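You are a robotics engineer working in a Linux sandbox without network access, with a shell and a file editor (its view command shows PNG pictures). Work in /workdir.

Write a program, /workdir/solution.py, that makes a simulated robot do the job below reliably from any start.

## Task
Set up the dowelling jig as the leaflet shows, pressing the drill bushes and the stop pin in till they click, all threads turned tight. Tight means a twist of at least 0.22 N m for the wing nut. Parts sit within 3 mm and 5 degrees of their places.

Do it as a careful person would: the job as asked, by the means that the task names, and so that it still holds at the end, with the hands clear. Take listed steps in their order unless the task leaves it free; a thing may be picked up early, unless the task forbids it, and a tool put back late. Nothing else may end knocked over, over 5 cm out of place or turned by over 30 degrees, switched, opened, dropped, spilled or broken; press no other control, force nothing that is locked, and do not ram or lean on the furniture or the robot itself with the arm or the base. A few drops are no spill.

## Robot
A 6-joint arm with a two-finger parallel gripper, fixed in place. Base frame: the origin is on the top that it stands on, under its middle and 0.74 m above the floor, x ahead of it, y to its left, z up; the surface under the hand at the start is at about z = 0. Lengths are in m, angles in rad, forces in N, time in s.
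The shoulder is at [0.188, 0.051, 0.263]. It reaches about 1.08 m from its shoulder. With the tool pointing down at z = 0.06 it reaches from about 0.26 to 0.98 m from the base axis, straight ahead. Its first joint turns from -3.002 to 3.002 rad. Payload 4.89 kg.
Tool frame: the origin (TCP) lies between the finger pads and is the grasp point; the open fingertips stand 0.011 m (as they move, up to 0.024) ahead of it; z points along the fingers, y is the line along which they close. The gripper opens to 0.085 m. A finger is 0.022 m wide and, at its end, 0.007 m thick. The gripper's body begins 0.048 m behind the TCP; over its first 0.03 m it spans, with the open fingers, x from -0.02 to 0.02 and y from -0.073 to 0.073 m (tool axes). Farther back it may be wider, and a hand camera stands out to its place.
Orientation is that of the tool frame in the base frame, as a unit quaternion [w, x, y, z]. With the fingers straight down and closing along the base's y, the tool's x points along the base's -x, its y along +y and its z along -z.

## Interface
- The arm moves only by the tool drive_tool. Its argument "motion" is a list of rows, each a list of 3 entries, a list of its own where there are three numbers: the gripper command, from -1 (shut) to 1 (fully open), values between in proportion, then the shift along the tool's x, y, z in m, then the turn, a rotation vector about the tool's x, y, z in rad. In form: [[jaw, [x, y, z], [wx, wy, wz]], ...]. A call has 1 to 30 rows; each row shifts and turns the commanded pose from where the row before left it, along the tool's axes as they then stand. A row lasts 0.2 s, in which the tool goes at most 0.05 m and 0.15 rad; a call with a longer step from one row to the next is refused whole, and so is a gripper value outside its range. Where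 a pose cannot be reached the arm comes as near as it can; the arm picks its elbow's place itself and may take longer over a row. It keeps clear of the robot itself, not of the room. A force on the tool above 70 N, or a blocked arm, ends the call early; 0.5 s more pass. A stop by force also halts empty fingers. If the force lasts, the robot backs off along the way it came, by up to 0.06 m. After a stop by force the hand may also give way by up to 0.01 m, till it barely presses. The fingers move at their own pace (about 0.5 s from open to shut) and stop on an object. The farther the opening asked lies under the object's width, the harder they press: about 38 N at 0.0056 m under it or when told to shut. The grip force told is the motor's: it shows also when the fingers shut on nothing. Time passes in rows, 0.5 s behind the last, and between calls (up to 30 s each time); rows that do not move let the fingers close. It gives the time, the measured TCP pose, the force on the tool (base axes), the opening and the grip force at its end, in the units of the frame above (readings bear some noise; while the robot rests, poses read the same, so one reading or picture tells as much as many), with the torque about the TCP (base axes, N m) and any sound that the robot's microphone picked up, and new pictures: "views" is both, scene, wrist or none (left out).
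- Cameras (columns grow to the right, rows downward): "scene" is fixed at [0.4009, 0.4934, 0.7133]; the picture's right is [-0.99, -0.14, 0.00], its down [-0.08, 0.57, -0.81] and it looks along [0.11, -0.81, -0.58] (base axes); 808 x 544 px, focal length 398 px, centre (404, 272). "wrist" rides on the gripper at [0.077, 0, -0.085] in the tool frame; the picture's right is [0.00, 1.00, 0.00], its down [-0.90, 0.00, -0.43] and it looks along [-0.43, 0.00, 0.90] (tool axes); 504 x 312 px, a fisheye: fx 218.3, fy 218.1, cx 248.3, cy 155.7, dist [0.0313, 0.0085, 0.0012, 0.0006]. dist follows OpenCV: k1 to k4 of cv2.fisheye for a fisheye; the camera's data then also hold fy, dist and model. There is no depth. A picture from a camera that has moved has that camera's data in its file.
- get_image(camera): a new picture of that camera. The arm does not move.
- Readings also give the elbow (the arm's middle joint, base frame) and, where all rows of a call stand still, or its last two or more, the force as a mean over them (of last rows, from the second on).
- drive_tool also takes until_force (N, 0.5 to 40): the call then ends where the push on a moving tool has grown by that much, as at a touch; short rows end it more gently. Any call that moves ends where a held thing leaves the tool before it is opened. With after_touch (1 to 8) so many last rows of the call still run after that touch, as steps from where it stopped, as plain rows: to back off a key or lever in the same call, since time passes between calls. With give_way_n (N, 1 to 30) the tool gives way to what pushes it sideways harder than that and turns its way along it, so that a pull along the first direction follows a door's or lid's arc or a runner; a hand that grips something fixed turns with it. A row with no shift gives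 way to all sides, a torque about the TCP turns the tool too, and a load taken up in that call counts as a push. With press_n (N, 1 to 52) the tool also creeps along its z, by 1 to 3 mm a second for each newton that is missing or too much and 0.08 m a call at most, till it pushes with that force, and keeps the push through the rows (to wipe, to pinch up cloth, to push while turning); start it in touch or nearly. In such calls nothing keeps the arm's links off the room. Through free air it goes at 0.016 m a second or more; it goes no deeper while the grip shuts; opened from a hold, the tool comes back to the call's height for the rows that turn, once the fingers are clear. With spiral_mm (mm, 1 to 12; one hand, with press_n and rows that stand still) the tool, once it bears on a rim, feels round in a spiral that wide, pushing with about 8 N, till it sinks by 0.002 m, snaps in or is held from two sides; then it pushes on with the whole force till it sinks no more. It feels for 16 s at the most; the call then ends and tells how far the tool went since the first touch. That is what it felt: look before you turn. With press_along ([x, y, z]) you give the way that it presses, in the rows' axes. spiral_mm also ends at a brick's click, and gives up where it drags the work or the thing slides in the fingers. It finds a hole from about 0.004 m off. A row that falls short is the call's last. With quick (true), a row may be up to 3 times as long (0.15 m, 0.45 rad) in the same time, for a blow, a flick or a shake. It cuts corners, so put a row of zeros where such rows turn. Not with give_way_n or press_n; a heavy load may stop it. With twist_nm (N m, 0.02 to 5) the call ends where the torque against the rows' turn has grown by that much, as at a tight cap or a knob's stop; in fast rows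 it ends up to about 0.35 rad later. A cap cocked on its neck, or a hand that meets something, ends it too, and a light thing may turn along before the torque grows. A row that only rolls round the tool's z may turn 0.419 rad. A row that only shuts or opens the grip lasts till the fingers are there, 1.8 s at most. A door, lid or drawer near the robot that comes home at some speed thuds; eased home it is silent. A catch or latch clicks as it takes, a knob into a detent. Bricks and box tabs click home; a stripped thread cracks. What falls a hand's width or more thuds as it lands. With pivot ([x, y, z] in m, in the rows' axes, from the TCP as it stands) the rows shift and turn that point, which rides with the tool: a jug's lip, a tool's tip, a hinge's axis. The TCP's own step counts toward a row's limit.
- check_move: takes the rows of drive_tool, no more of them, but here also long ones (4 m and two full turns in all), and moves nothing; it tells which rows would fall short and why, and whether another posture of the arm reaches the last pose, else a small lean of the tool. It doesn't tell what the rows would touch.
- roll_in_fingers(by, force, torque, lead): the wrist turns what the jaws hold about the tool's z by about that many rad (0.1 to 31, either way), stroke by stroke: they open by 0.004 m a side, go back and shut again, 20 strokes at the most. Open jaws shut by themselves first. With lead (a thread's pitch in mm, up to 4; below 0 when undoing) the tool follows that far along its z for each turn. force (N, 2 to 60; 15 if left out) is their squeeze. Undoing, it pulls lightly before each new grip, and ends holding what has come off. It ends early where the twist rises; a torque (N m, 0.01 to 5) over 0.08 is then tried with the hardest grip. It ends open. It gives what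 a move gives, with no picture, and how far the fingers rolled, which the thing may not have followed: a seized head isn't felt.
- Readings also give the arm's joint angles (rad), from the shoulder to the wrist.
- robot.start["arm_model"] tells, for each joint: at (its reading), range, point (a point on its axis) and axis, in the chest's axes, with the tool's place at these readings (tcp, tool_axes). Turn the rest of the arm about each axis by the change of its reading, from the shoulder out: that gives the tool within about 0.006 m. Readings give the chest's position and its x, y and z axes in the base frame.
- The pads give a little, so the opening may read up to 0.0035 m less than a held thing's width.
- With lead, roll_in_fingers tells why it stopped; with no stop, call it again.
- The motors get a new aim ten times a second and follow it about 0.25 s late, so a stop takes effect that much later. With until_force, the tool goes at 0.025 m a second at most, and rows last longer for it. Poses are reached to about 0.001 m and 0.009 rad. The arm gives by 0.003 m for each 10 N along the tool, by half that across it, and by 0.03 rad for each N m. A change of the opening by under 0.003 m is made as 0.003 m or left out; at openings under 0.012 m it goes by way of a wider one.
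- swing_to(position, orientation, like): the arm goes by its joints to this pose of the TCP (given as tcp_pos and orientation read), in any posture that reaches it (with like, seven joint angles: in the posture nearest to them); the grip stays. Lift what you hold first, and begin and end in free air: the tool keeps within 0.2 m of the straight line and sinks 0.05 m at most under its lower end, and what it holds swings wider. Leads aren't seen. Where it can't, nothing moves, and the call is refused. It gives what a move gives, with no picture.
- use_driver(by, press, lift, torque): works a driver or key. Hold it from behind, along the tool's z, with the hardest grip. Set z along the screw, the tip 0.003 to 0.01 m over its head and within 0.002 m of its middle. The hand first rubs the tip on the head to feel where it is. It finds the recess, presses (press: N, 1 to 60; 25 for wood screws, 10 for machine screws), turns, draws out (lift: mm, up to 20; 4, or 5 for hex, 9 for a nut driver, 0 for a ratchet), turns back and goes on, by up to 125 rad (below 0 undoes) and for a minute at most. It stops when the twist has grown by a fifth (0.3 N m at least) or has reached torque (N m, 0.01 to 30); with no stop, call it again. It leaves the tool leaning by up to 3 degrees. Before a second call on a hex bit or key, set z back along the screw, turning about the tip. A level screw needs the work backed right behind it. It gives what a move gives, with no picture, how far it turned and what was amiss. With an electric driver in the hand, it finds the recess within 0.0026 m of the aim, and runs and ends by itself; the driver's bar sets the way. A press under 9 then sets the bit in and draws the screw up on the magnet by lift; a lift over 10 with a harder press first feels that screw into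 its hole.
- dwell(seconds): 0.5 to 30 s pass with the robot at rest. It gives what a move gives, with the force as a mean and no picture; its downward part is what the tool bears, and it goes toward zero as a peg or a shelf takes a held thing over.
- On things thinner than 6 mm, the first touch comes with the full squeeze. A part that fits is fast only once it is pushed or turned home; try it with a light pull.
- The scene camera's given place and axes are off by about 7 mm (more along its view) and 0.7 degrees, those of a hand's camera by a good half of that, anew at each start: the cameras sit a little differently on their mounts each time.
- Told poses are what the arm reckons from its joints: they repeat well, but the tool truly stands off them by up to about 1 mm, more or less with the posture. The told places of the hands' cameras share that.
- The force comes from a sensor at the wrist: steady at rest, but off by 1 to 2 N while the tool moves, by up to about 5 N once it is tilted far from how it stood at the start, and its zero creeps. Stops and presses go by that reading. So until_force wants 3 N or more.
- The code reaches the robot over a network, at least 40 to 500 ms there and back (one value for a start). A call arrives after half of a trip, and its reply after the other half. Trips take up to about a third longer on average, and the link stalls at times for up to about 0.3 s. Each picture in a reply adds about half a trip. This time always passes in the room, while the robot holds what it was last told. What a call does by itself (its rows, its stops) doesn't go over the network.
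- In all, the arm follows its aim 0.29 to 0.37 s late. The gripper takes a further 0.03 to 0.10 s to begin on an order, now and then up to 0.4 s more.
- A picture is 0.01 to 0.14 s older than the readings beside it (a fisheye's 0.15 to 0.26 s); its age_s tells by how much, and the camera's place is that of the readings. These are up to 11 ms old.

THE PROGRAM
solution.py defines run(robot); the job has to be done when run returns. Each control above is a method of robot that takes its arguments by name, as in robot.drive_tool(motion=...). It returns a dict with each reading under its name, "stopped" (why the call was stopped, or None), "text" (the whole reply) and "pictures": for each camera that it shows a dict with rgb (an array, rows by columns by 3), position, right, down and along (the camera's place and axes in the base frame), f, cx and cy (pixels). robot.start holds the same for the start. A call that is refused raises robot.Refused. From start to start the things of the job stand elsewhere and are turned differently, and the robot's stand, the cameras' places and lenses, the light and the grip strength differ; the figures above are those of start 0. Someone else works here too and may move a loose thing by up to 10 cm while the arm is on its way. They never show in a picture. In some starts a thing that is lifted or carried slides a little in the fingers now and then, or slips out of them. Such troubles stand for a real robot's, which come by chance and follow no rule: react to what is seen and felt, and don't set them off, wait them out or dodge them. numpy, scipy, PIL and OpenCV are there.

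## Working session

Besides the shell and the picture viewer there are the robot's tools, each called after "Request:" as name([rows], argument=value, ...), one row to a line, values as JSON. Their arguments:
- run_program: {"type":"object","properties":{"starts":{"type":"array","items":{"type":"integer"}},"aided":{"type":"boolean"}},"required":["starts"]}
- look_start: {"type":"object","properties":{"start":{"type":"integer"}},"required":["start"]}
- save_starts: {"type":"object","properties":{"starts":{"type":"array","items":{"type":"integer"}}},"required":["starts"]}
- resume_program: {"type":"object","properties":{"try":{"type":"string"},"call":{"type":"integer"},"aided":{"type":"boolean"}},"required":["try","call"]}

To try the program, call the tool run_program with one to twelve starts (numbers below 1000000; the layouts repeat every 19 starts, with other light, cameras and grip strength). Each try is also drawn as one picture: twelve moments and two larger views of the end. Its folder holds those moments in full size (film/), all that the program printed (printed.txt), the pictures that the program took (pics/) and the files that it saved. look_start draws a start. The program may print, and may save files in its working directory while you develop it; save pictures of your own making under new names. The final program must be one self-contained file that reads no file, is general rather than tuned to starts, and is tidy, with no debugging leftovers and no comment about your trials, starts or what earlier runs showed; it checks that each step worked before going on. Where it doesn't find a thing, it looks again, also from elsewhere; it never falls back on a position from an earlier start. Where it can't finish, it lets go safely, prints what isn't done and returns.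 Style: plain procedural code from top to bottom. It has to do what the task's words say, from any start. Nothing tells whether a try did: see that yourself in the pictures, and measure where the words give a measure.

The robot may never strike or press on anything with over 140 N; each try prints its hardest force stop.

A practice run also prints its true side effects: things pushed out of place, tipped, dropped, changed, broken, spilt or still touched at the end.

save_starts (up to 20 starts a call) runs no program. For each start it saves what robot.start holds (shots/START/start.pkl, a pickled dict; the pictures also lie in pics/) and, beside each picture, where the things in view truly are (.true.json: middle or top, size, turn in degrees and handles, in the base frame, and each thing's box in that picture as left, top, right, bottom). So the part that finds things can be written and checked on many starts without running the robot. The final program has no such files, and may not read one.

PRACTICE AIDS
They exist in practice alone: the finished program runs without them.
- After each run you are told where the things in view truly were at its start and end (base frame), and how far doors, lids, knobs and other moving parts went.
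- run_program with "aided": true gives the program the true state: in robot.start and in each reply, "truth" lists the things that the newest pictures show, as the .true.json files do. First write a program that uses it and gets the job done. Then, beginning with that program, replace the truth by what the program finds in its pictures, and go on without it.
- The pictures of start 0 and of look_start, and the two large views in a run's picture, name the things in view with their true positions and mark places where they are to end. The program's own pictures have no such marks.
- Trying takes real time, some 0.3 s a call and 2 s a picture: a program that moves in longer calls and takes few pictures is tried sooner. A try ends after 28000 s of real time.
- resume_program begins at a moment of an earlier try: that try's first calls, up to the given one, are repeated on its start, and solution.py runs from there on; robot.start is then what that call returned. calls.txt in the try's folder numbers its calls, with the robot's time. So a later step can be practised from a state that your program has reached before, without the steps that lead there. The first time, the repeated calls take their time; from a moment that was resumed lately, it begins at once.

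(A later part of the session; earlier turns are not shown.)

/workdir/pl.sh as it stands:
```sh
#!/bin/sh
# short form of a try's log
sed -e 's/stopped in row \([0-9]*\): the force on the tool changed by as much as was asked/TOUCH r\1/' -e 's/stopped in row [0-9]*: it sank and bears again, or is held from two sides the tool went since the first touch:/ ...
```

```bash
cd /workdir; ./pl.sh 018_start8 | head -40; echo; ./pl.sh 018_start1 | sed -n '12,175p' | grep -v "\. {} z.*Tz -\?0.0"
```

```text
  37    52s  find_jig  True  
  77   104s   candidates guide bar 1  
  77   104s   candidates red bush 1  
  77   104s   candidates yellow bush 1  
  77   104s   candidates blue bush 1  
  77   104s   candidates wing nut 1  
  77   104s   candidates wing nut 2  
  77   104s   candidates stop pin 4  
  77   104s   candidates riser 1  
  77   104s   candidates riser 1  
  77   104s  map_parts  None  
  77   104s  > fit riser
  82   140s   inspect riser False J[-191.6 -218.4   12. ] tilt 0 | err [-44.9 -36.4   0. ] tt 0 sc 0.08
  97   159s   candidates riser 1  
 107   173s   inspect riser True J[-184.8 -161.1   12. ] tilt 0 | err [ 0.3 -0.6  0. ] tt 0 sc 0.57
 107   173s   plan_grasp riser direct True hold 0 tilt 0/0 open 12  
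 118   196s   pick riser True J[-185.2 -160.9   71.5] tilt 0 | err [ 0.2 -0.1 -0.5] tt 0 sc 0.56
 123   199s    carried True J[-110.5   23.9  105.9] tilt 0 | err [-0.5  0.1 -0.1] tt 0
 125   201s    . {uf: 5} z 48.3 F [0.5, 0.6, -0.2] Tz 0.02 w 27.9 q 2.13 TOUCH r24
 125   207s   insert riser True J[-109.8   23.8   29.8] tilt 0 | err [-0.1 -0.5 -0.2] tt 0 
 130   214s   measure_on_seat riser True J[-109.6   23.    27.4] tilt 0 | err [-0.5 -1.2 -2.6] tt 0 sc 0.59
 130   214s  fit riser True J[-109.6   23.    27.4] tilt 0 | err [-0.5 -1.2 -2.6] tt 0 
 130   214s  > fit riser
 147   237s   inspect riser True J[-323.7   53.3   12. ] tilt 0 | err [0.1 0.3 0. ] tt 0 sc 0.39
 147   237s   plan_grasp riser direct False hold 0 tilt 15/15 open 12  
 149   237s    . {} z 89.7 F [1.0, 1.0, 0.2] Tz 0.03 w 85.1 q -0.22 
 158   257s   pick riser True J[-324.1   52.8   72.3] tilt 0 | err [0.5 0.3 0.3] tt 0 sc 0.42
 165   265s    carried True J[  89.8 -139.9   72.4] tilt 0 | err [-0.2 -0.3  0.4] tt 0
 167   267s    . {uf: 4} z 30.5 F [0.6, 0.9, 1.3] Tz 0.05 w 27.3 q -0.06 TOUCH r12
 170   276s   set_down riser None J[  90.1 -140.    12.4] tilt 0 | err [-0.1 -0.6  0.4] tt 0 
 180   288s   inspect riser True J[  90.3 -139.9   12. ] tilt 0 | err [ 0.1 -0.7 -0. ] tt 0 sc 0.39
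 180   288s   plan_grasp riser direct False hold 0 tilt 0/0 open 12  
 191   310s   pick riser True J[  89.8 -139.8   71.6] tilt 0 | err [-0.1 -0.3 -0.4] tt 0 sc 0.42
 196   313s    carried True J[  90.  -139.9   71.6] tilt 0 | err [-0.  -0.4 -0.4] tt 0
 198   315s    . {uf: 4} z 26.3 F [0.3, 0.6, 0.6] Tz 0.01 w 27.3 q 2.03 TOUCH r12
 201   324s   set_down riser None J[  90.  -139.7   11.9] tilt 0 | err [ 0.1 -0.3 -0.1] tt 0 
 211   338s   inspect riser True J[  89.9 -139.8   12. ] tilt 0 | err [-0.  -0.4 -0. ] tt 0 sc 0.38
 211   338s   plan_grasp riser direct False hold 0 tilt 0/0 open 12  
 222   362s   pick riser True J[  89.9 -139.5   72.4] tilt 0 | err [ 0.2 -0.1 -0.6] tt 0 sc 0.4
 227   364s    carried True J[  89.7 -140.3   71.3] tilt 0 | err [ 0.4 -0.5  0.3] tt 0

  78    93s  > fit riser
  88   136s   inspect riser True J[ -75.2 -109.1   12. ] tilt 0 | err [-0.1  0.4  0. ] tt 0 sc 0.49
  88   136s   plan_grasp riser direct True hold 0 tilt 0/0 open 12  
 100   160s   pick riser True J[ -75.  -109.    71.9] tilt 0 | err [-0.3 -0.5 -0.1] tt 0 sc 0.51
 107   165s    carried True J[-109.9   24.3  105.7] tilt 0 | err [ 0.1 -0.5 -0.3] tt 0
 109   171s   insert riser True J[-110.3   24.3   30.3] tilt 0 | err [-0.7  0.3  0.3] tt 0 
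 114   177s   measure_on_seat riser True J[-109.6   25.3   26.8] tilt 0 | err [-1.8  0.  -3.2] tt 0 sc 0.55
 114   177s  fit riser True J[-109.6   25.3   26.8] tilt 0 | err [-1.8  0.  -3.2] tt 0 
 114   177s  > fit riser
 124   187s   inspect riser True J[-222.8 -152.1   12. ] tilt 0 | err [-0.4 -0.5 -0. ] tt 0 sc 0.57
 134   201s   inspect guide bar False J[ -30.4 -197.8   11. ] tilt 0 | err [-65.1  51.8   0. ] tt 0 dyaw -0.1 sc 0.15
 149   219s   candidates guide bar 1  
 159   244s   inspect guide bar True J[-113.  -207.1   11. ] tilt 0 | err [-0.1 -0.   0. ] tt 0 dyaw 0.1 sc 0.41
 159   244s   plan_grasp riser direct True hold 0 tilt 0/0 open 12  
 170   264s   pick riser True J[-222.8 -152.3   71.5] tilt 0 | err [-0.2 -0.4 -0.5] tt 0 sc 0.58
 175   267s    carried True J[109.9  24.  105.6] tilt 0 | err [-0.2  0.1  0.6] tt 0
 177   269s    . {uf: 5} z 46.5 F [-0.8, 0.2, 1.2] Tz 0.0 w 27.2 q 2.03 TOUCH r24
 177   274s   insert riser True J[109.9  23.8  30.3] tilt 0 | err [-0.1  0.3  0.3] tt 0 
 182   280s   measure_on_seat riser True J[110.5  23.6  29.2] tilt 0 | err [-0.3  0.8 -0.8] tt 0 sc 0.53
 182   280s  fit riser True J[110.5  23.6  29.2] tilt 0 | err [-0.3  0.8 -0.8] tt 0 
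 182   280s  > fit guide bar
 192   291s   inspect guide bar True J[-113.1 -207.1   11. ] tilt 0 | err [-0.1 -0.   0. ] tt 0 dyaw 0.0 sc 0.4
 192   291s   plan_grasp guide bar direct True hold 1 tilt 0/0 open 12  
 204   319s   pick guide bar True J[-112.6 -207.2   71.3] tilt 0 | err [-0.3  0.4  0.3] tt 0 dyaw -0.1 sc 0.44
 211   328s    carried True J[  0.2  24.1 105. ] tilt 0 | err [-0.7 -0.5  0. ] tt 0 dyaw -0.0
 213   329s    . {uf: 5} z 75.3 F [-0.1, 0.7, 1.1] Tz 0.04 w 35.8 q -0.05 TOUCH r24
 214   334s    . {pn: 8 sp: 4} z 74.0 F [-10.6, -1.8, 5.7] Tz 0.0 w 35.8 q -0.04  the tool went since the first touch: [0.0024, -0.0007, -0.0012]
 217   354s    . {uf: 5} z 106.9 F [-0.4, 0.4, -1.4] Tz -0.01 w 35.8 q -0.06 TOUCH r6
 218   356s    . {pn: 8 sp: 6} z 101.4 F [0.2, -0.7, 1.5] Tz -0.01 w 35.8 q -0.06 SANK [-0.0009, 0.0011, -0.0053]
 221   361s    . {uf: 5} z 111.7 F [-2.8, 4.3, -3.8] Tz -0.06 w 35.8 q -0.04 TOUCH r3
 222   362s    . {pn: 8 sp: 6} z 81.7 F [-1.0, 1.0, 0.9] Tz -0.07 w 35.8 q -0.07 SANK [0.0007, -0.0001, -0.0009]
 223   376s   insert guide bar False J[ -0.3  23.7 105.1] tilt 0 | err [ 0.   0.4 11.1] tt 0 dyaw 0.2 
 230   381s    carried True J[  59.7 -169.4   70.8] tilt 0 | err [-0.9 -0.6 10.8] tt 1 dyaw 0.7
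 232   382s    . {uf: 4} z 39.6 F [0.0, 1.1, 1.4] Tz -0.1 w 35.8 q 0.05 TOUCH r7
 235   389s   set_down guide bar None J[  59.8 -169.6   22.2] tilt 0 | err [-0.8 -0.4 11.2] tt 0 dyaw 0.7 
 245   401s   inspect guide bar True J[  59.9 -170.    11. ] tilt 0 | err [-0.7 -0.   0. ] tt 0 dyaw 0.2 sc 0.44
 245   401s   plan_grasp guide bar direct True hold 1 tilt 0/0 open 12  
 256   423s   pick guide bar True J[  59.5 -170.1   70.5] tilt 0 | err [-0.3 -0.3 -0.5] tt 0 dyaw 0.3 sc 0.46
 263   428s    carried True J[  0.1  24.2 104.6] tilt 0 | err [ 0.4 -0.6 -0.4] tt 0 dyaw -0.0
 265   430s    . {uf: 5} z 70.6 F [-0.4, 0.1, 0.1] Tz -0.01 w 35.8 q -0.05 TOUCH r24
 265   436s   insert guide bar True J[-0.2 23.8 52.8] tilt 0 | err [-0.2 -0.6 -0.2] tt 0 dyaw 0.1 
 270   441s   measure_on_seat guide bar True J[ 0.1 24.3 53.6] tilt 0 | err [-0.7  0.3  0.6] tt 0 dyaw 0.1 sc 0.5
 270   441s  fit guide bar True J[ 0.1 24.3 53.6] tilt 0 | err [-0.7  0.3  0.6] tt 0 dyaw 0.1 
 270   441s  > fit wing nut
 280   453s   inspect wing nut True J[-226.5   -0.5    9. ] tilt 90 | err [-0.9 -0.3  0. ] tt 90 dyaw 0.3 sc 0.59
 280   453s   plan_grasp wing nut direct False hold 0 tilt 15/75 open 12  
 291   475s   pick wing nut True J[-226.6   -0.4   68.9] tilt 90 | err [-0.9 -0.5 -0.1] tt 90 dyaw 0.0 sc 0.53
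 296   482s    carried True J[  89.8 -170.4   73. ] tilt 15 | err [-0.5 -0.6  0. ] tt 15 dyaw 0.1
 298   483s    . {uf: 4} z 24.9 F [-2.0, 1.2, 0.9] Tz -0.18 w 41.9 q 0.21 TOUCH r12
 301   490s   set_down wing nut None J[  90.  -169.8   13.2] tilt 15 | err [-3.1  3.1  2.2] tt 0 dyaw -1.9 
 311   499s   inspect wing nut True J[  85.7 -169.1   11. ] tilt 0 | err [-0.5 -0.4  0. ] tt 0 dyaw -0.8 sc 0.46
 311   499s   plan_grasp wing nut direct True hold 0 tilt 0/0 open 12  
 322   520s   pick wing nut True J[  85.3 -169.2   71.3] tilt 0 | err [-0.2  0.4  0.3] tt 0 dyaw -0.6 sc 0.47
 327   523s    carried True J[-110.    24.2  105.4] tilt 0 | err [0.2 0.5 0.4] tt 0 dyaw 0.1
 329   524s    . {uf: 5} z 100.1 F [-0.4, 0.6, 1.1] Tz 0.0 w 41.9 q -2.40 TOUCH r9
 329   527s   insert wing nut True J[-110.1   24.    82.6] tilt 0 | err [-0.6 -0.4  0.6] tt 0 dyaw 0.1 
 383   647s    . {'twist_nm': 0.12} z 99.2 F [-1.4, 0.6, 0.1] Tz -0.2 w 41.9 q 0.48 TWIST r14
 384   653s   run_down wing nut True J[-110.   24.   75.] tilt 0 | err [-0.6 -0.3 -0. ] tt 0 dyaw -0.8 
 387   655s    . {uf: 4} z 108.5 F [0.0, 0.5, 1.7] Tz 0.0 w 32.0 q 0.46 TOUCH r9
 387   658s   bears_on_bar wing nut True J[-110.   24.   75.] tilt 0 | err [-0.6 -0.3 -0. ] tt 0 dyaw -0.8 
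 397   674s    . {'twist_nm': 0.33} z 91.2 F [-1.3, 0.2, 0.5] Tz 0.22 w 22.7 q -0.27 TWIST r15
 398   680s    . {} z 91.2 F [-0.9, 0.1, 1.0] Tz 0.36 w 22.7 q -0.24 
 399   681s    . {} z 91.2 F [-1.0, -0.1, 0.4] Tz 0.39 w 23.0 q -0.21 
 400   683s   tighten wing nut True J[-110.   24.   75.] tilt 0 | err [-0.6 -0.3 -0. ] tt 0 dyaw 1.6 
 402   686s  fit wing nut True J[-110.   24.   75.] tilt 0 | err [-0.6 -0.3 -0. ] tt 0 dyaw 1.6 
 402   686s  > fit wing nut
 412   697s   inspect wing nut True J[-380.8 -159.3    9. ] tilt 90 | err [-0.5 -0.2  0. ] tt 90 dyaw 0.9 sc 0.51
 412   697s   plan_grasp wing nut direct True hold 0 tilt 45/45 open 12  
 421   705s    . {uf: 5} z 21.7 F [0.4, 0.9, 2.0] Tz -0.05 w 54.4 q -2.37 TOUCH r19
 424   714s   pick wing nut True J[-380.8 -159.3   67.8] tilt 90 | err [-0.5  0.9 -0.2] tt 90 dyaw -0.1 sc 0.55
 430   725s    carried True J[110.3  24.6 104.5] tilt 0 | err [1.1 0.  0.5] tt 7 dyaw 0.2
 432   726s    . {uf: 5} z 106.4 F [-1.5, 1.9, -0.9] Tz 0.22 w 41.9 q 2.28 TOUCH r5
 433   728s    . {pn: 8 sp: 4} z 97.8 F [-2.2, 1.3, -0.1] Tz 0.24 w 41.9 q 2.29 SANK [0.0003, 0.0005, -0.008]
 433   731s   insert wing nut True J[109.7  22.7  83.8] tilt 0 | err [0.9 0.9 1.8] tt 0 dyaw 0.4 
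 488   854s    . {'twist_nm': 0.12} z 99.4 F [-2.3, 1.0, 2.7] Tz -0.21 w 41.9 q 1.47 TWIST r14
 489   860s   run_down wing nut True J[110.  24.  75.] tilt 0 | err [-0.2  0.2 -0. ] tt 0 dyaw 1.8 
 492   862s    . {uf: 4} z 108.6 F [-0.7, -0.4, 0.9] Tz -0.04 w 32.0 q 1.46 TOUCH r9
 492   865s   bears_on_bar wing nut True J[110.  24.  75.] tilt 0 | err [-0.2  0.2 -0. ] tt 0 dyaw 1.8 
 502   882s    . {'twist_nm': 0.33} z 91.4 F [0.1, -0.5, 0.2] Tz 0.2 w 22.7 q 0.71 TWIST r13
 503   885s    . {} z 91.4 F [-0.7, -0.2, 0.8] Tz 0.33 w 22.7 q 0.74 
 504   886s    . {} z 91.4 F [-0.6, -0.7, 1.2] Tz 0.36 w 22.7 q 0.77 
 505   888s    . {} z 91.4 F [-0.3, -0.6, 0.6] Tz 0.38 w 23.0 q 0.79 
 506   890s   tighten wing nut True J[110.  24.  75.] tilt 0 | err [-0.2  0.2 -0. ] tt 0 dyaw 1.9 
 508   893s  fit wing nut True J[110.  24.  75.] tilt 0 | err [-0.2  0.2 -0. ] tt 0 dyaw 1.9 
 508   893s  > fit red bush
 518   903s   inspect red bush True J[350.6 -94.4  12. ] tilt 90 | err [-0.8  0.  -0. ] tt 90 sc 0.5
 518   903s   plan_grasp red bush direct True hold 0 tilt 45/45 open 12  
 527   912s    . {uf: 5} z 31.5 F [-2.1, 1.1, -0.6] Tz -0.07 w 35.8 q 0.02 TOUCH r17
 530   921s   pick red bush False J[350.3 -94.1  12. ] tilt 90 | err [-0.7 -0.4 -0. ] tt 90 sc 0.51
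 540   929s   inspect red bush True J[350.1 -94.2  12. ] tilt 90 | err [-0.5 -0.5 -0. ] tt 90 sc 0.55
 540   929s   plan_grasp red bush direct True hold 0 tilt 45/45 open 12  
 549   937s    . {uf: 5} z 31.3 F [-2.9, 1.6, 0.0] Tz -0.06 w 35.8 q 0.01 TOUCH r17
 552   945s   pick red bush False J[350.2 -94.2  12. ] tilt 90 | err [-0.6 -0.5 -0. ] tt 90 sc 0.56
 562   953s   inspect red bush True J[350.1 -94.1  12. ] tilt 90 | err [-0.6 -0.6 -0. ] tt 90 sc 0.55
 562   953s   plan_grasp red bush direct True hold 0 tilt 45/45 open 12  
 571   961s    . {uf: 5} z 31.6 F [-2.2, 1.7, -0.4] Tz -0.02 w 35.5 q 0.02 TOUCH r17
 574   969s   pick red bush False J[350.1 -94.   12. ] tilt 90 | err [-0.7 -0.6 -0. ] tt 90 sc 0.55
 584   977s   inspect red bush True J[350. -94.  12.] tilt 90 | err [-0.6 -0.7 -0. ] tt 90 sc 0.54
 584   977s   plan_grasp red bush direct True hold 0 tilt 45/45 open 12  
 593   985s    . {uf: 5} z 31.8 F [-2.6, 1.7, -0.1] Tz -0.04 w 35.8 q 0.02 TOUCH r17
 596   993s   pick red bush False J[350.1 -94.   12. ] tilt 90 | err [-0.6 -0.6 -0. ] tt 90 sc 0.55
 606  1001s   inspect red bush True J[350.1 -94.   12. ] tilt 90 | err [-0.7 -0.6 -0. ] tt 90 sc 0.57
 606  1001s   plan_grasp red bush direct True hold 0 tilt 45/45 open 12  
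 615  1010s    . {uf: 5} z 31.9 F [-2.6, 2.0, -0.2] Tz 0.01 w 35.8 q 0.01 TOUCH r17
 618  1018s   pick red bush False J[350.3 -94.   12. ] tilt 90 | err [-0.8 -0.5 -0. ] tt 90 sc 0.57
 628  1026s   inspect red bush True J[350.  -94.1  12. ] tilt 90 | err [-0.5 -0.6 -0. ] tt 90 sc 0.55
 628  1026s   plan_grasp red bush direct True hold 0 tilt 45/45 open 12  
 637  1034s    . {uf: 5} z 31.3 F [-2.8, 1.5, -0.4] Tz -0.06 w 36.5 q 0.02 TOUCH r17
 640  1042s   pick red bush False J[350.2 -94.1  12. ] tilt 90 | err [-0.6 -0.5 -0. ] tt 90 sc 0.55
 650  1050s   inspect red bush True J[350.1 -93.9  12. ] tilt 90 | err [-0.7 -0.7 -0. ] tt 90 sc 0.56
 650  1050s   plan_grasp red bush direct True hold 0 tilt 45/45 open 12  
 659  1058s    . {uf: 5} z 31.3 F [-2.6, 1.6, -0.3] Tz -0.04 w 36.5 q 0.01 TOUCH r17
 662  1066s   pick red bush False J[350.2 -94.1  12. ] tilt 90 | err [-0.7 -0.5 -0. ] tt 90 sc 0.56
 672  1074s   inspect red bush True J[350.3 -93.9  12. ] tilt 90 | err [-0.9 -0.5 -0. ] tt 90 sc 0.56
 672  1074s   plan_grasp red bush direct True hold 0 tilt 45/45 open 12  
 681  1082s    . {uf: 5} z 31.4 F [-2.2, 1.2, -0.5] Tz -0.07 w 35.8 q 0.02 TOUCH r17
 684  1090s   pick red bush False J[350.3 -94.   12. ] tilt 90 | err [-0.8 -0.5 -0. ] tt 90 sc 0.55
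 694  1098s   inspect red bush True J[350.2 -94.2  12. ] tilt 90 | err [-0.6 -0.4 -0. ] tt 90 sc 0.56
 694  1098s   plan_grasp red bush direct True hold 0 tilt 45/45 open 12  
 703  1106s    . {uf: 5} z 31.3 F [-2.4, 1.9, 0.0] Tz -0.01 w 36.5 q 0.02 TOUCH r17
 706  1114s   pick red bush False J[350.4 -94.   12. ] tilt 90 | err [-0.8 -0.4 -0. ] tt 90 sc 0.56
 716  1123s   inspect red bush True J[350.1 -94.1  12. ] tilt 90 | err [-0.6 -0.6 -0. ] tt 90 sc 0.55
 716  1123s   plan_grasp red bush direct True hold 0 tilt 45/45 open 12  
 725  1131s    . {uf: 5} z 31.8 F [-2.5, 1.1, 0.3] Tz -0.08 w 35.8 q 0.01 TOUCH r17
 728  1139s   pick red bush False J[350.1 -94.   12. ] tilt 90 | err [-0.7 -0.6 -0. ] tt 90 sc 0.56
 728  1139s  fit red bush False J[350.1 -94.   12. ] tilt 90 | err [-0.7 -0.6 -0. ] tt 90 
Not done: red bush, yellow bush, blue bush, stop pin.
real 1159 s
```

```bash
cd /workdir; ./pl.sh 018_start17 | tail -n +11| grep -v "\. {} z.*Tz -\?0.0" | grep -v "> fit\| fit \|pn: [12345]"
```

```text
  77    84s   candidates riser 0  
 117   155s   candidates riser 1  
 127   174s   inspect riser True J[-275.1   45.5   12. ] tilt 0 | err [-0.1 -0.1  0. ] tt 0 sc 0.47
 127   174s  map_parts  None  
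 137   182s   inspect riser True J[-211.9   26.3   12. ] tilt 0 | err [ 0.6  0.1 -0. ] tt 0 sc 0.54
 137   182s   plan_grasp riser direct True hold 0 tilt 0/0 open 12  
 149   206s   pick riser True J[-211.9   25.9   71.6] tilt 0 | err [ 0.9 -0.5 -0.4] tt 0 sc 0.54
 156   211s    carried True J[-109.5   24.   106.2] tilt 0 | err [0.8 0.1 0.2] tt 0
 158   217s   insert riser True J[-110.1   24.    29.9] tilt 0 | err [ 0.2 -0.4 -0.1] tt 0 
 163   223s   measure_on_seat riser True J[-108.8   24.8   28.1] tilt 0 | err [-1.3 -0.  -1.9] tt 0 sc 0.58
 175   235s   inspect riser True J[-275.1   45.4   12. ] tilt 0 | err [-0.1 -0.   0. ] tt 0 sc 0.48
 175   235s   plan_grasp riser direct True hold 0 tilt 0/0 open 12  
 186   254s   pick riser True J[-275.    45.4   71.4] tilt 0 | err [-0.1  0.  -0.6] tt 0 sc 0.48
 193   260s    carried True J[110.2  24.3 105.6] tilt 0 | err [-0.1 -0.1 -0.4] tt 0
 195   267s   insert riser True J[109.9  24.4  29.8] tilt 0 | err [ 0.1 -0.4 -0.2] tt 0 
 200   272s   measure_on_seat riser True J[109.8  25.6  26.9] tilt 0 | err [-0.7 -1.3 -3.1] tt 0 sc 0.51
 210   286s   inspect guide bar True J[  -5.9 -122.6   11. ] tilt 0 | err [0.9 0.  0. ] tt 0 dyaw 0.0 sc 0.47
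 210   286s   plan_grasp guide bar direct True hold 0 tilt 0/0 open 12  
 221   308s   pick guide bar True J[  -5.3 -122.4   70.2] tilt 0 | err [0.4 0.3 0.2] tt 0 dyaw -0.0 sc 0.5
 228   316s    carried True J[ -0.1  24.  104.6] tilt 0 | err [ 0.2  0.3 -0.4] tt 0 dyaw 0.2
 230   323s   insert guide bar True J[-0.5 24.2 53.2] tilt 0 | err [-0.6 -0.2  0.2] tt 0 dyaw 0.2 
 235   329s   measure_on_seat guide bar True J[-1.1 24.2 53.3] tilt 0 | err [-0.1 -0.6  0.3] tt 0 dyaw 0.3 sc 0.49
 245   339s   inspect wing nut True J[  52.6 -179.2    9. ] tilt 90 | err [ 0.4 -0.6  0. ] tt 90 dyaw 0.2 sc 0.59
 245   339s   plan_grasp wing nut direct True hold 0 tilt 38/53 open 12  
 254   350s    . {uf: 5} z 22.7 F [-0.8, -1.0, 0.6] Tz 0.07 w 53.5 q 1.14 TOUCH r19
 257   358s   pick wing nut True J[  52.9 -179.1   69.5] tilt 90 | err [ 0.1 -0.5 -0.5] tt 90 dyaw 0.2 sc 0.62
 262   364s    carried True J[-110.1   24.5  104.9] tilt 0 | err [-0.2 -0.7 -0.1] tt 0 dyaw -1.1
 264   365s    . {uf: 5} z 94.5 F [-0.9, -2.0, 1.4] Tz 0.2 w 41.9 q -0.06 TOUCH r9
 264   368s   insert wing nut True J[-110.1   23.8   82.8] tilt 0 | err [ 0.3 -0.2  0.8] tt 0 dyaw -1.1 
 318   493s    . {'twist_nm': 0.12} z 99.5 F [-0.8, 0.0, 0.0] Tz -0.19 w 41.9 q 2.84 TWIST r14
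 319   498s   run_down wing nut True J[-110.   24.   75.] tilt 0 | err [ 0.1 -0.3  0. ] tt 0 dyaw -0.8 
 322   500s    . {uf: 4} z 108.9 F [-0.7, 0.2, 1.2] Tz 0.02 w 32.0 q 2.83 TOUCH r9
 322   503s   bears_on_bar wing nut True J[-110.   24.   75.] tilt 0 | err [ 0.1 -0.3  0. ] tt 0 dyaw -0.8 
 333   525s    . {'twist_nm': 0.33} z 91.8 F [-1.0, -0.1, 0.4] Tz 0.18 w 25.7 q -1.06 TWIST r14
 339   538s    . {} z 91.4 F [-0.3, -0.1, 0.2] Tz 0.12 w 24.8 q -0.82 
 340   539s    . {} z 91.4 F [1.5, 0.3, -0.1] Tz 0.48 w 25.1 q -0.79 
 341   541s    . {} z 92.4 F [-1.5, 0.7, 0.8] Tz 0.13 w 25.1 q -0.75 stopped in row 3: the held thing left the tool
 343   544s    . {} z 92.4 F [-1.4, 1.0, 0.0] Tz 0.12 w 24.8 q -0.70 
 344   546s    . {} z 92.3 F [-1.7, 0.0, -0.1] Tz 0.23 w 25.7 q -0.69 
 345   547s    . {} z 92.3 F [-1.1, 0.0, 0.0] Tz 0.58 w 25.7 q -0.67 
 346   549s   tighten wing nut True J[-110.   24.   75.] tilt 0 | err [ 0.1 -0.3  0. ] tt 0 dyaw -2.1 
 358   563s   inspect wing nut True J[ -72.9 -245.2    9. ] tilt 90 | err [-0.2  0.5  0. ] tt 90 dyaw 0.2 sc 0.66
 358   563s   plan_grasp wing nut direct True hold 0 tilt 38/53 open 12  
 367   575s    . {uf: 5} z 22.5 F [-0.6, -0.4, 1.7] Tz 0.03 w 54.5 q 1.03 TOUCH r19
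 370   584s   pick wing nut True J[ -72.9 -245.1   68.3] tilt 90 | err [-0.2  0.5 -0.7] tt 90 dyaw -0.3 sc 0.55
 375   591s    carried True J[109.8  23.7 105.6] tilt 0 | err [-0.4  0.1  0.6] tt 0 dyaw -0.9
 377   592s    . {uf: 5} z 94.4 F [2.2, 0.5, 0.0] Tz 0.19 w 41.9 q -0.57 TOUCH r9
 377   595s   insert wing nut True J[110.4  23.6  82.8] tilt 0 | err [0.3 0.6 0.8] tt 0 dyaw 0.1 
 431   725s    . {'twist_nm': 0.12} z 99.3 F [-1.7, -0.3, -0.2] Tz -0.22 w 41.9 q 1.84 TWIST r14
 432   730s   run_down wing nut True J[110.  24.  75.] tilt 0 | err [-0.7  0.   0. ] tt 0 dyaw -1.4 
 435   733s    . {uf: 4} z 108.9 F [-0.4, -0.2, 0.6] Tz 0.02 w 32.0 q 1.83 TOUCH r9
 435   735s   bears_on_bar wing nut True J[110.  24.  75.] tilt 0 | err [-0.7  0.   0. ] tt 0 dyaw -1.4 
 445   753s    . {'twist_nm': 0.33} z 91.3 F [-0.3, -0.1, -0.7] Tz 0.0 w 23.1 q 1.10 TWIST r15
 446   757s    . {} z 91.2 F [-0.5, -0.4, 0.0] Tz 0.18 w 25.1 q 1.15 
 447   758s    . {} z 91.4 F [-0.8, 0.1, 0.4] Tz 0.12 w 25.1 q 1.18 
 453   767s    . {} z 91.8 F [-2.9, 2.7, 0.1] Tz 0.13 w 24.8 q 1.32 
 454   768s    . {} z 91.4 F [-1.4, 0.7, 0.1] Tz 0.29 w 25.1 q 1.34 
 455   770s    . {} z 91.4 F [-4.4, 0.4, 0.1] Tz 0.61 w 25.7 q 1.36 
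 456   772s    . {} z 91.4 F [-1.7, -0.5, -0.3] Tz 0.75 w 25.7 q 1.38 
 457   774s   tighten wing nut True J[110.  24.  75.] tilt 0 | err [-0.7  0.   0. ] tt 0 dyaw -1.8 
 469   790s   inspect red bush True J[353.4  99.5  12. ] tilt 90 | err [-0.3  0.4 -0. ] tt 90 sc 0.58
 469   790s   plan_grasp red bush direct False hold 4 tilt 45/90 open 12  
 480   809s   pick red bush True J[354.   99.2  71.8] tilt 90 | err [-0.7 -0.  -0.2] tt 90 sc 0.54
 487   824s    carried True J[ -30.4 -170.    72.3] tilt 90 | err [-0.3  0.3  0.3] tt 90
 489   825s    . {uf: 4} z 28.0 F [1.6, 0.1, 0.6] Tz 0.04 w 32.0 q 2.38 TOUCH r12
 492   833s   set_down red bush None J[ -29.9 -170.2   12.2] tilt 90 | err [ 2.4 -0.2  0.2] tt 90 
 502   846s   inspect red bush True J[ -28.1 -167.8   12. ] tilt 90 | err [-0.5 -0.6 -0. ] tt 90 sc 0.56
 502   846s   plan_grasp red bush direct True hold 0 tilt 45/45 open 12  
 513   861s   pick red bush True J[ -27.7 -168.    71.9] tilt 90 | err [ 0.4 -0.2 -0.1] tt 90 sc 0.57
 520   870s    carried True J[-47.8  23.9  96.6] tilt 0 | err [ 0.1 -0.4  0.6] tt 0
 522   874s   insert red bush True J[-48.7  23.6  70.4] tilt 0 | err [-0.   0.3  0.4] tt 1 
 530   888s    . {uf: 4} z 101.2 F [-0.3, -0.6, 0.7] Tz -0.01 w 0.0 q -0.13 TOUCH r22
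 535   901s   press_home red bush True J[-48.  24.  60.] tilt 0 | err [-0.8  0.5  0. ] tt 0 
 545   910s   inspect yellow bush True J[ 112.6 -224.3   13. ] tilt 90 | err [-0.3  0.7  0. ] tt 90 sc 0.51
 545   910s   plan_grasp yellow bush direct True hold 0 tilt 30/60 open 12  
 556   926s   pick yellow bush True J[ 112.7 -224.2   73.6] tilt 90 | err [-0.3 -0.3  0.6] tt 90 sc 0.53
 563   933s    carried True J[ 0.2 23.6 95.9] tilt 0 | err [-0.7  0.7  0.9] tt 2
 565   937s   insert yellow bush True J[-0.1 23.5 67.9] tilt 0 | err [-0.4  0.6 -0.1] tt 1 
 573   947s    . {uf: 4} z 101.4 F [-1.4, 0.1, 0.9] Tz 0.0 w 0.0 q 0.09 TOUCH r22
 577   958s   press_home yellow bush True J[ 0. 24. 60.] tilt 0 | err [-0.8  0.4  0. ] tt 0 
 587   970s   inspect blue bush True J[ 367.5 -130.7   16. ] tilt 0 | err [ 0.2 -0.6  0. ] tt 0 sc 0.51
 587   970s   plan_grasp blue bush direct False hold 0 tilt 45/45 open 12  
 599   992s   pick blue bush True J[ 367.2 -130.9   76.7] tilt 0 | err [ 0.5 -0.7 -0.3] tt 0 sc 0.55
 604   998s    carried True J[  29.9 -230.2   74.1] tilt 90 | err [ 0.5 -0.5  0.1] tt 90
 606  1000s    . {uf: 4} z 32.7 F [-0.9, -1.1, 1.1] Tz 0.08 w 27.1 q 0.48 TOUCH r12
 609  1007s   set_down blue bush None J[  29.7 -230.    14.5] tilt 90 | err [-1.6  0.2  0.5] tt 90 
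 619  1019s   inspect blue bush True J[  28.5 -231.6   14. ] tilt 90 | err [ 0.4  0.5 -0. ] tt 90 sc 0.55
 619  1019s   plan_grasp blue bush direct True hold 0 tilt 45/45 open 12  
 630  1039s   pick blue bush True J[  29.  -231.5   74. ] tilt 90 | err [ 0.   0.8 -0. ] tt 90 sc 0.55
 637  1048s    carried True J[47.9 23.7 95.8] tilt 0 | err [0.4 0.4 0.8] tt 1
 639  1052s   insert blue bush True J[47.3 24.1 68.1] tilt 0 | err [ 0.6 -0.3  0.1] tt 0 
 647  1066s    . {uf: 4} z 101.5 F [-0.6, -0.8, 0.6] Tz 0.01 w 0.0 q 0.03 TOUCH r22
 651  1077s   press_home blue bush True J[48. 24. 60.] tilt 0 | err [-0.8  0.2  0. ] tt 0 
 661  1088s   inspect stop pin True J[ 92.3 101.    9. ] tilt 90 | err [-0.5 -0.   0. ] tt 90 sc 0.4
 661  1088s   plan_grasp stop pin direct False hold 5 tilt 6/84 open 12  
 674  1108s   pick stop pin True J[ 92.4 100.3  64.7] tilt 90 | err [-0.   0.5 -0.3] tt 90 sc 0.42
 675  1108s    carried False J[ 92.4 100.3  64.7] tilt 90 | err [-0.   0.5 -0.3] tt 90
 676  1108s    . {uf: 4} z 25.5 F [-1.1, 0.4, 0.9] Tz -0.02 w 38.3 q 0.85 TOUCH r21
 679  1117s   set_down stop pin None J[ 91.7 100.6   9.2] tilt 90 | err [8.2 1.8 0.2] tt 90 
 691  1132s   inspect stop pin True J[ 96.  107.9   9. ] tilt 90 | err [-0.  -0.3  0. ] tt 90 sc 0.45
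 691  1132s   plan_grasp stop pin direct False hold 5 tilt 6/84 open 12  
 702  1148s   pick stop pin True J[ 95.6 107.3  65.1] tilt 90 | err [0.6 0.8 0.1] tt 91 sc 0.46
 703  1148s    carried False J[ 95.6 107.3  65.1] tilt 90 | err [0.6 0.8 0.1] tt 91
 704  1148s    . {uf: 4} z 25.2 F [-0.5, 0.7, 0.6] Tz 0.0 w 38.0 q 0.90 TOUCH r21
 707  1158s   set_down stop pin None J[ 95.5 106.9   9.3] tilt 90 | err [1.  0.  0.3] tt 90 
 717  1169s   inspect stop pin True J[ 95.9 107.3   9. ] tilt 90 | err [0.5 0.  0. ] tt 90 sc 0.45
 717  1169s   plan_grasp stop pin direct False hold 5 tilt 6/84 open 12  
 726  1180s    . {uf: 5} z 23.5 F [-0.8, 0.4, 0.8] Tz 0.0 w 52.5 q 0.95 TOUCH r19
 729  1190s   pick stop pin True J[ 95.4 107.3  68.8] tilt 90 | err [-0.2  0.7 -0.2] tt 90 sc 0.46
 730  1190s    carried False J[ 95.4 107.3  68.8] tilt 90 | err [-0.2  0.7 -0.2] tt 90
 731  1190s    . {uf: 4} z 25.1 F [-1.0, -0.1, -0.3] Tz 0.01 w 38.0 q 0.95 TOUCH r23
 734  1200s   set_down stop pin None J[ 95.2 107.7   8.7] tilt 90 | err [ 0.7  0.3 -0.3] tt 90 
 744  1211s   inspect stop pin True J[ 95.5 107.7   9. ] tilt 90 | err [0.5 0.5 0. ] tt 90 sc 0.48
 744  1211s   plan_grasp stop pin direct False hold 5 tilt 6/84 open 12  
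 755  1228s   pick stop pin True J[ 94.2 107.3  65.1] tilt 90 | err [0.7 0.9 0.1] tt 91 sc 0.49
 756  1228s    carried False J[ 94.2 107.3  65.1] tilt 90 | err [0.7 0.9 0.1] tt 91
 757  1228s    . {uf: 4} z 25.2 F [-0.7, 0.3, 0.2] Tz 0.02 w 38.0 q 0.95 TOUCH r21
 760  1237s   set_down stop pin None J[ 93.7 107.1   9.3] tilt 90 | err [1.2 0.6 0.3] tt 90 
 770  1249s   inspect stop pin True J[ 94.1 107.7   9. ] tilt 90 | err [0.4 0.5 0. ] tt 90 sc 0.46
 770  1249s   plan_grasp stop pin direct False hold 5 tilt 6/84 open 12  
 779  1260s    . {uf: 5} z 23.8 F [-0.9, 0.5, 0.6] Tz 0.0 w 52.5 q 0.99 TOUCH r19
 782  1270s   pick stop pin True J[ 94.  107.7  68.7] tilt 90 | err [ 0.5  0.4 -0.3] tt 90 sc 0.48
 789  1276s    carried True J[  -0.1 -230.2   68.8] tilt 90 | err [-0.3  0.3 -0.2] tt 89
 791  1277s    . {uf: 4} z 25.7 F [-0.8, 0.5, -0.2] Tz 0.0 w 38.0 q 1.15 TOUCH r12
 794  1285s   set_down stop pin None J[  -0.4 -230.1    8.9] tilt 90 | err [-0.2  0.1 -0.1] tt 90 
 804  1294s   inspect stop pin True J[  -0.5 -230.5    9. ] tilt 90 | err [ 0.3  0.3 -0. ] tt 90 sc 0.45
 804  1294s   plan_grasp stop pin direct True hold 0 tilt 45/45 open 12  
 813  1306s    . {uf: 5} z 24.4 F [1.2, 0.4, 0.2] Tz 0.2 w 30.0 q -0.02 TOUCH r19
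 816  1314s   pick stop pin True J[  -0.1 -230.3   68.9] tilt 90 | err [-0.2  0.4 -0.1] tt 90 sc 0.47
 821  1321s    carried True J[-59.7 -32.9  53.3] tilt 0 | err [ 0.6 -0.5 -0.7] tt 1
 823  1322s    . {uf: 5} z 54.5 F [1.4, 0.6, -0.9] Tz 0.1 w 17.5 q 2.43 TOUCH r8
 824  1325s    . {pn: 8 sp: 4} z 46.9 F [1.5, -0.5, 1.0] Tz 0.12 w 17.5 q 2.44 SANK [0.0003, 0.0007, -0.0043]
 824  1330s   insert stop pin True J[-60.1 -33.3  27.6] tilt 1 | err [ 0.2 -0.5 -0.4] tt 0 
 832  1342s    . {uf: 4} z 71.0 F [-1.1, 0.2, 0.2] Tz 0.0 w 0.0 q 0.48 TOUCH r20
 835  1352s   press_home stop pin True J[-60. -33.  23.] tilt 0 | err [-0.1  0.4 -1. ] tt 1 
The jig is set up.
real 1330 s
```

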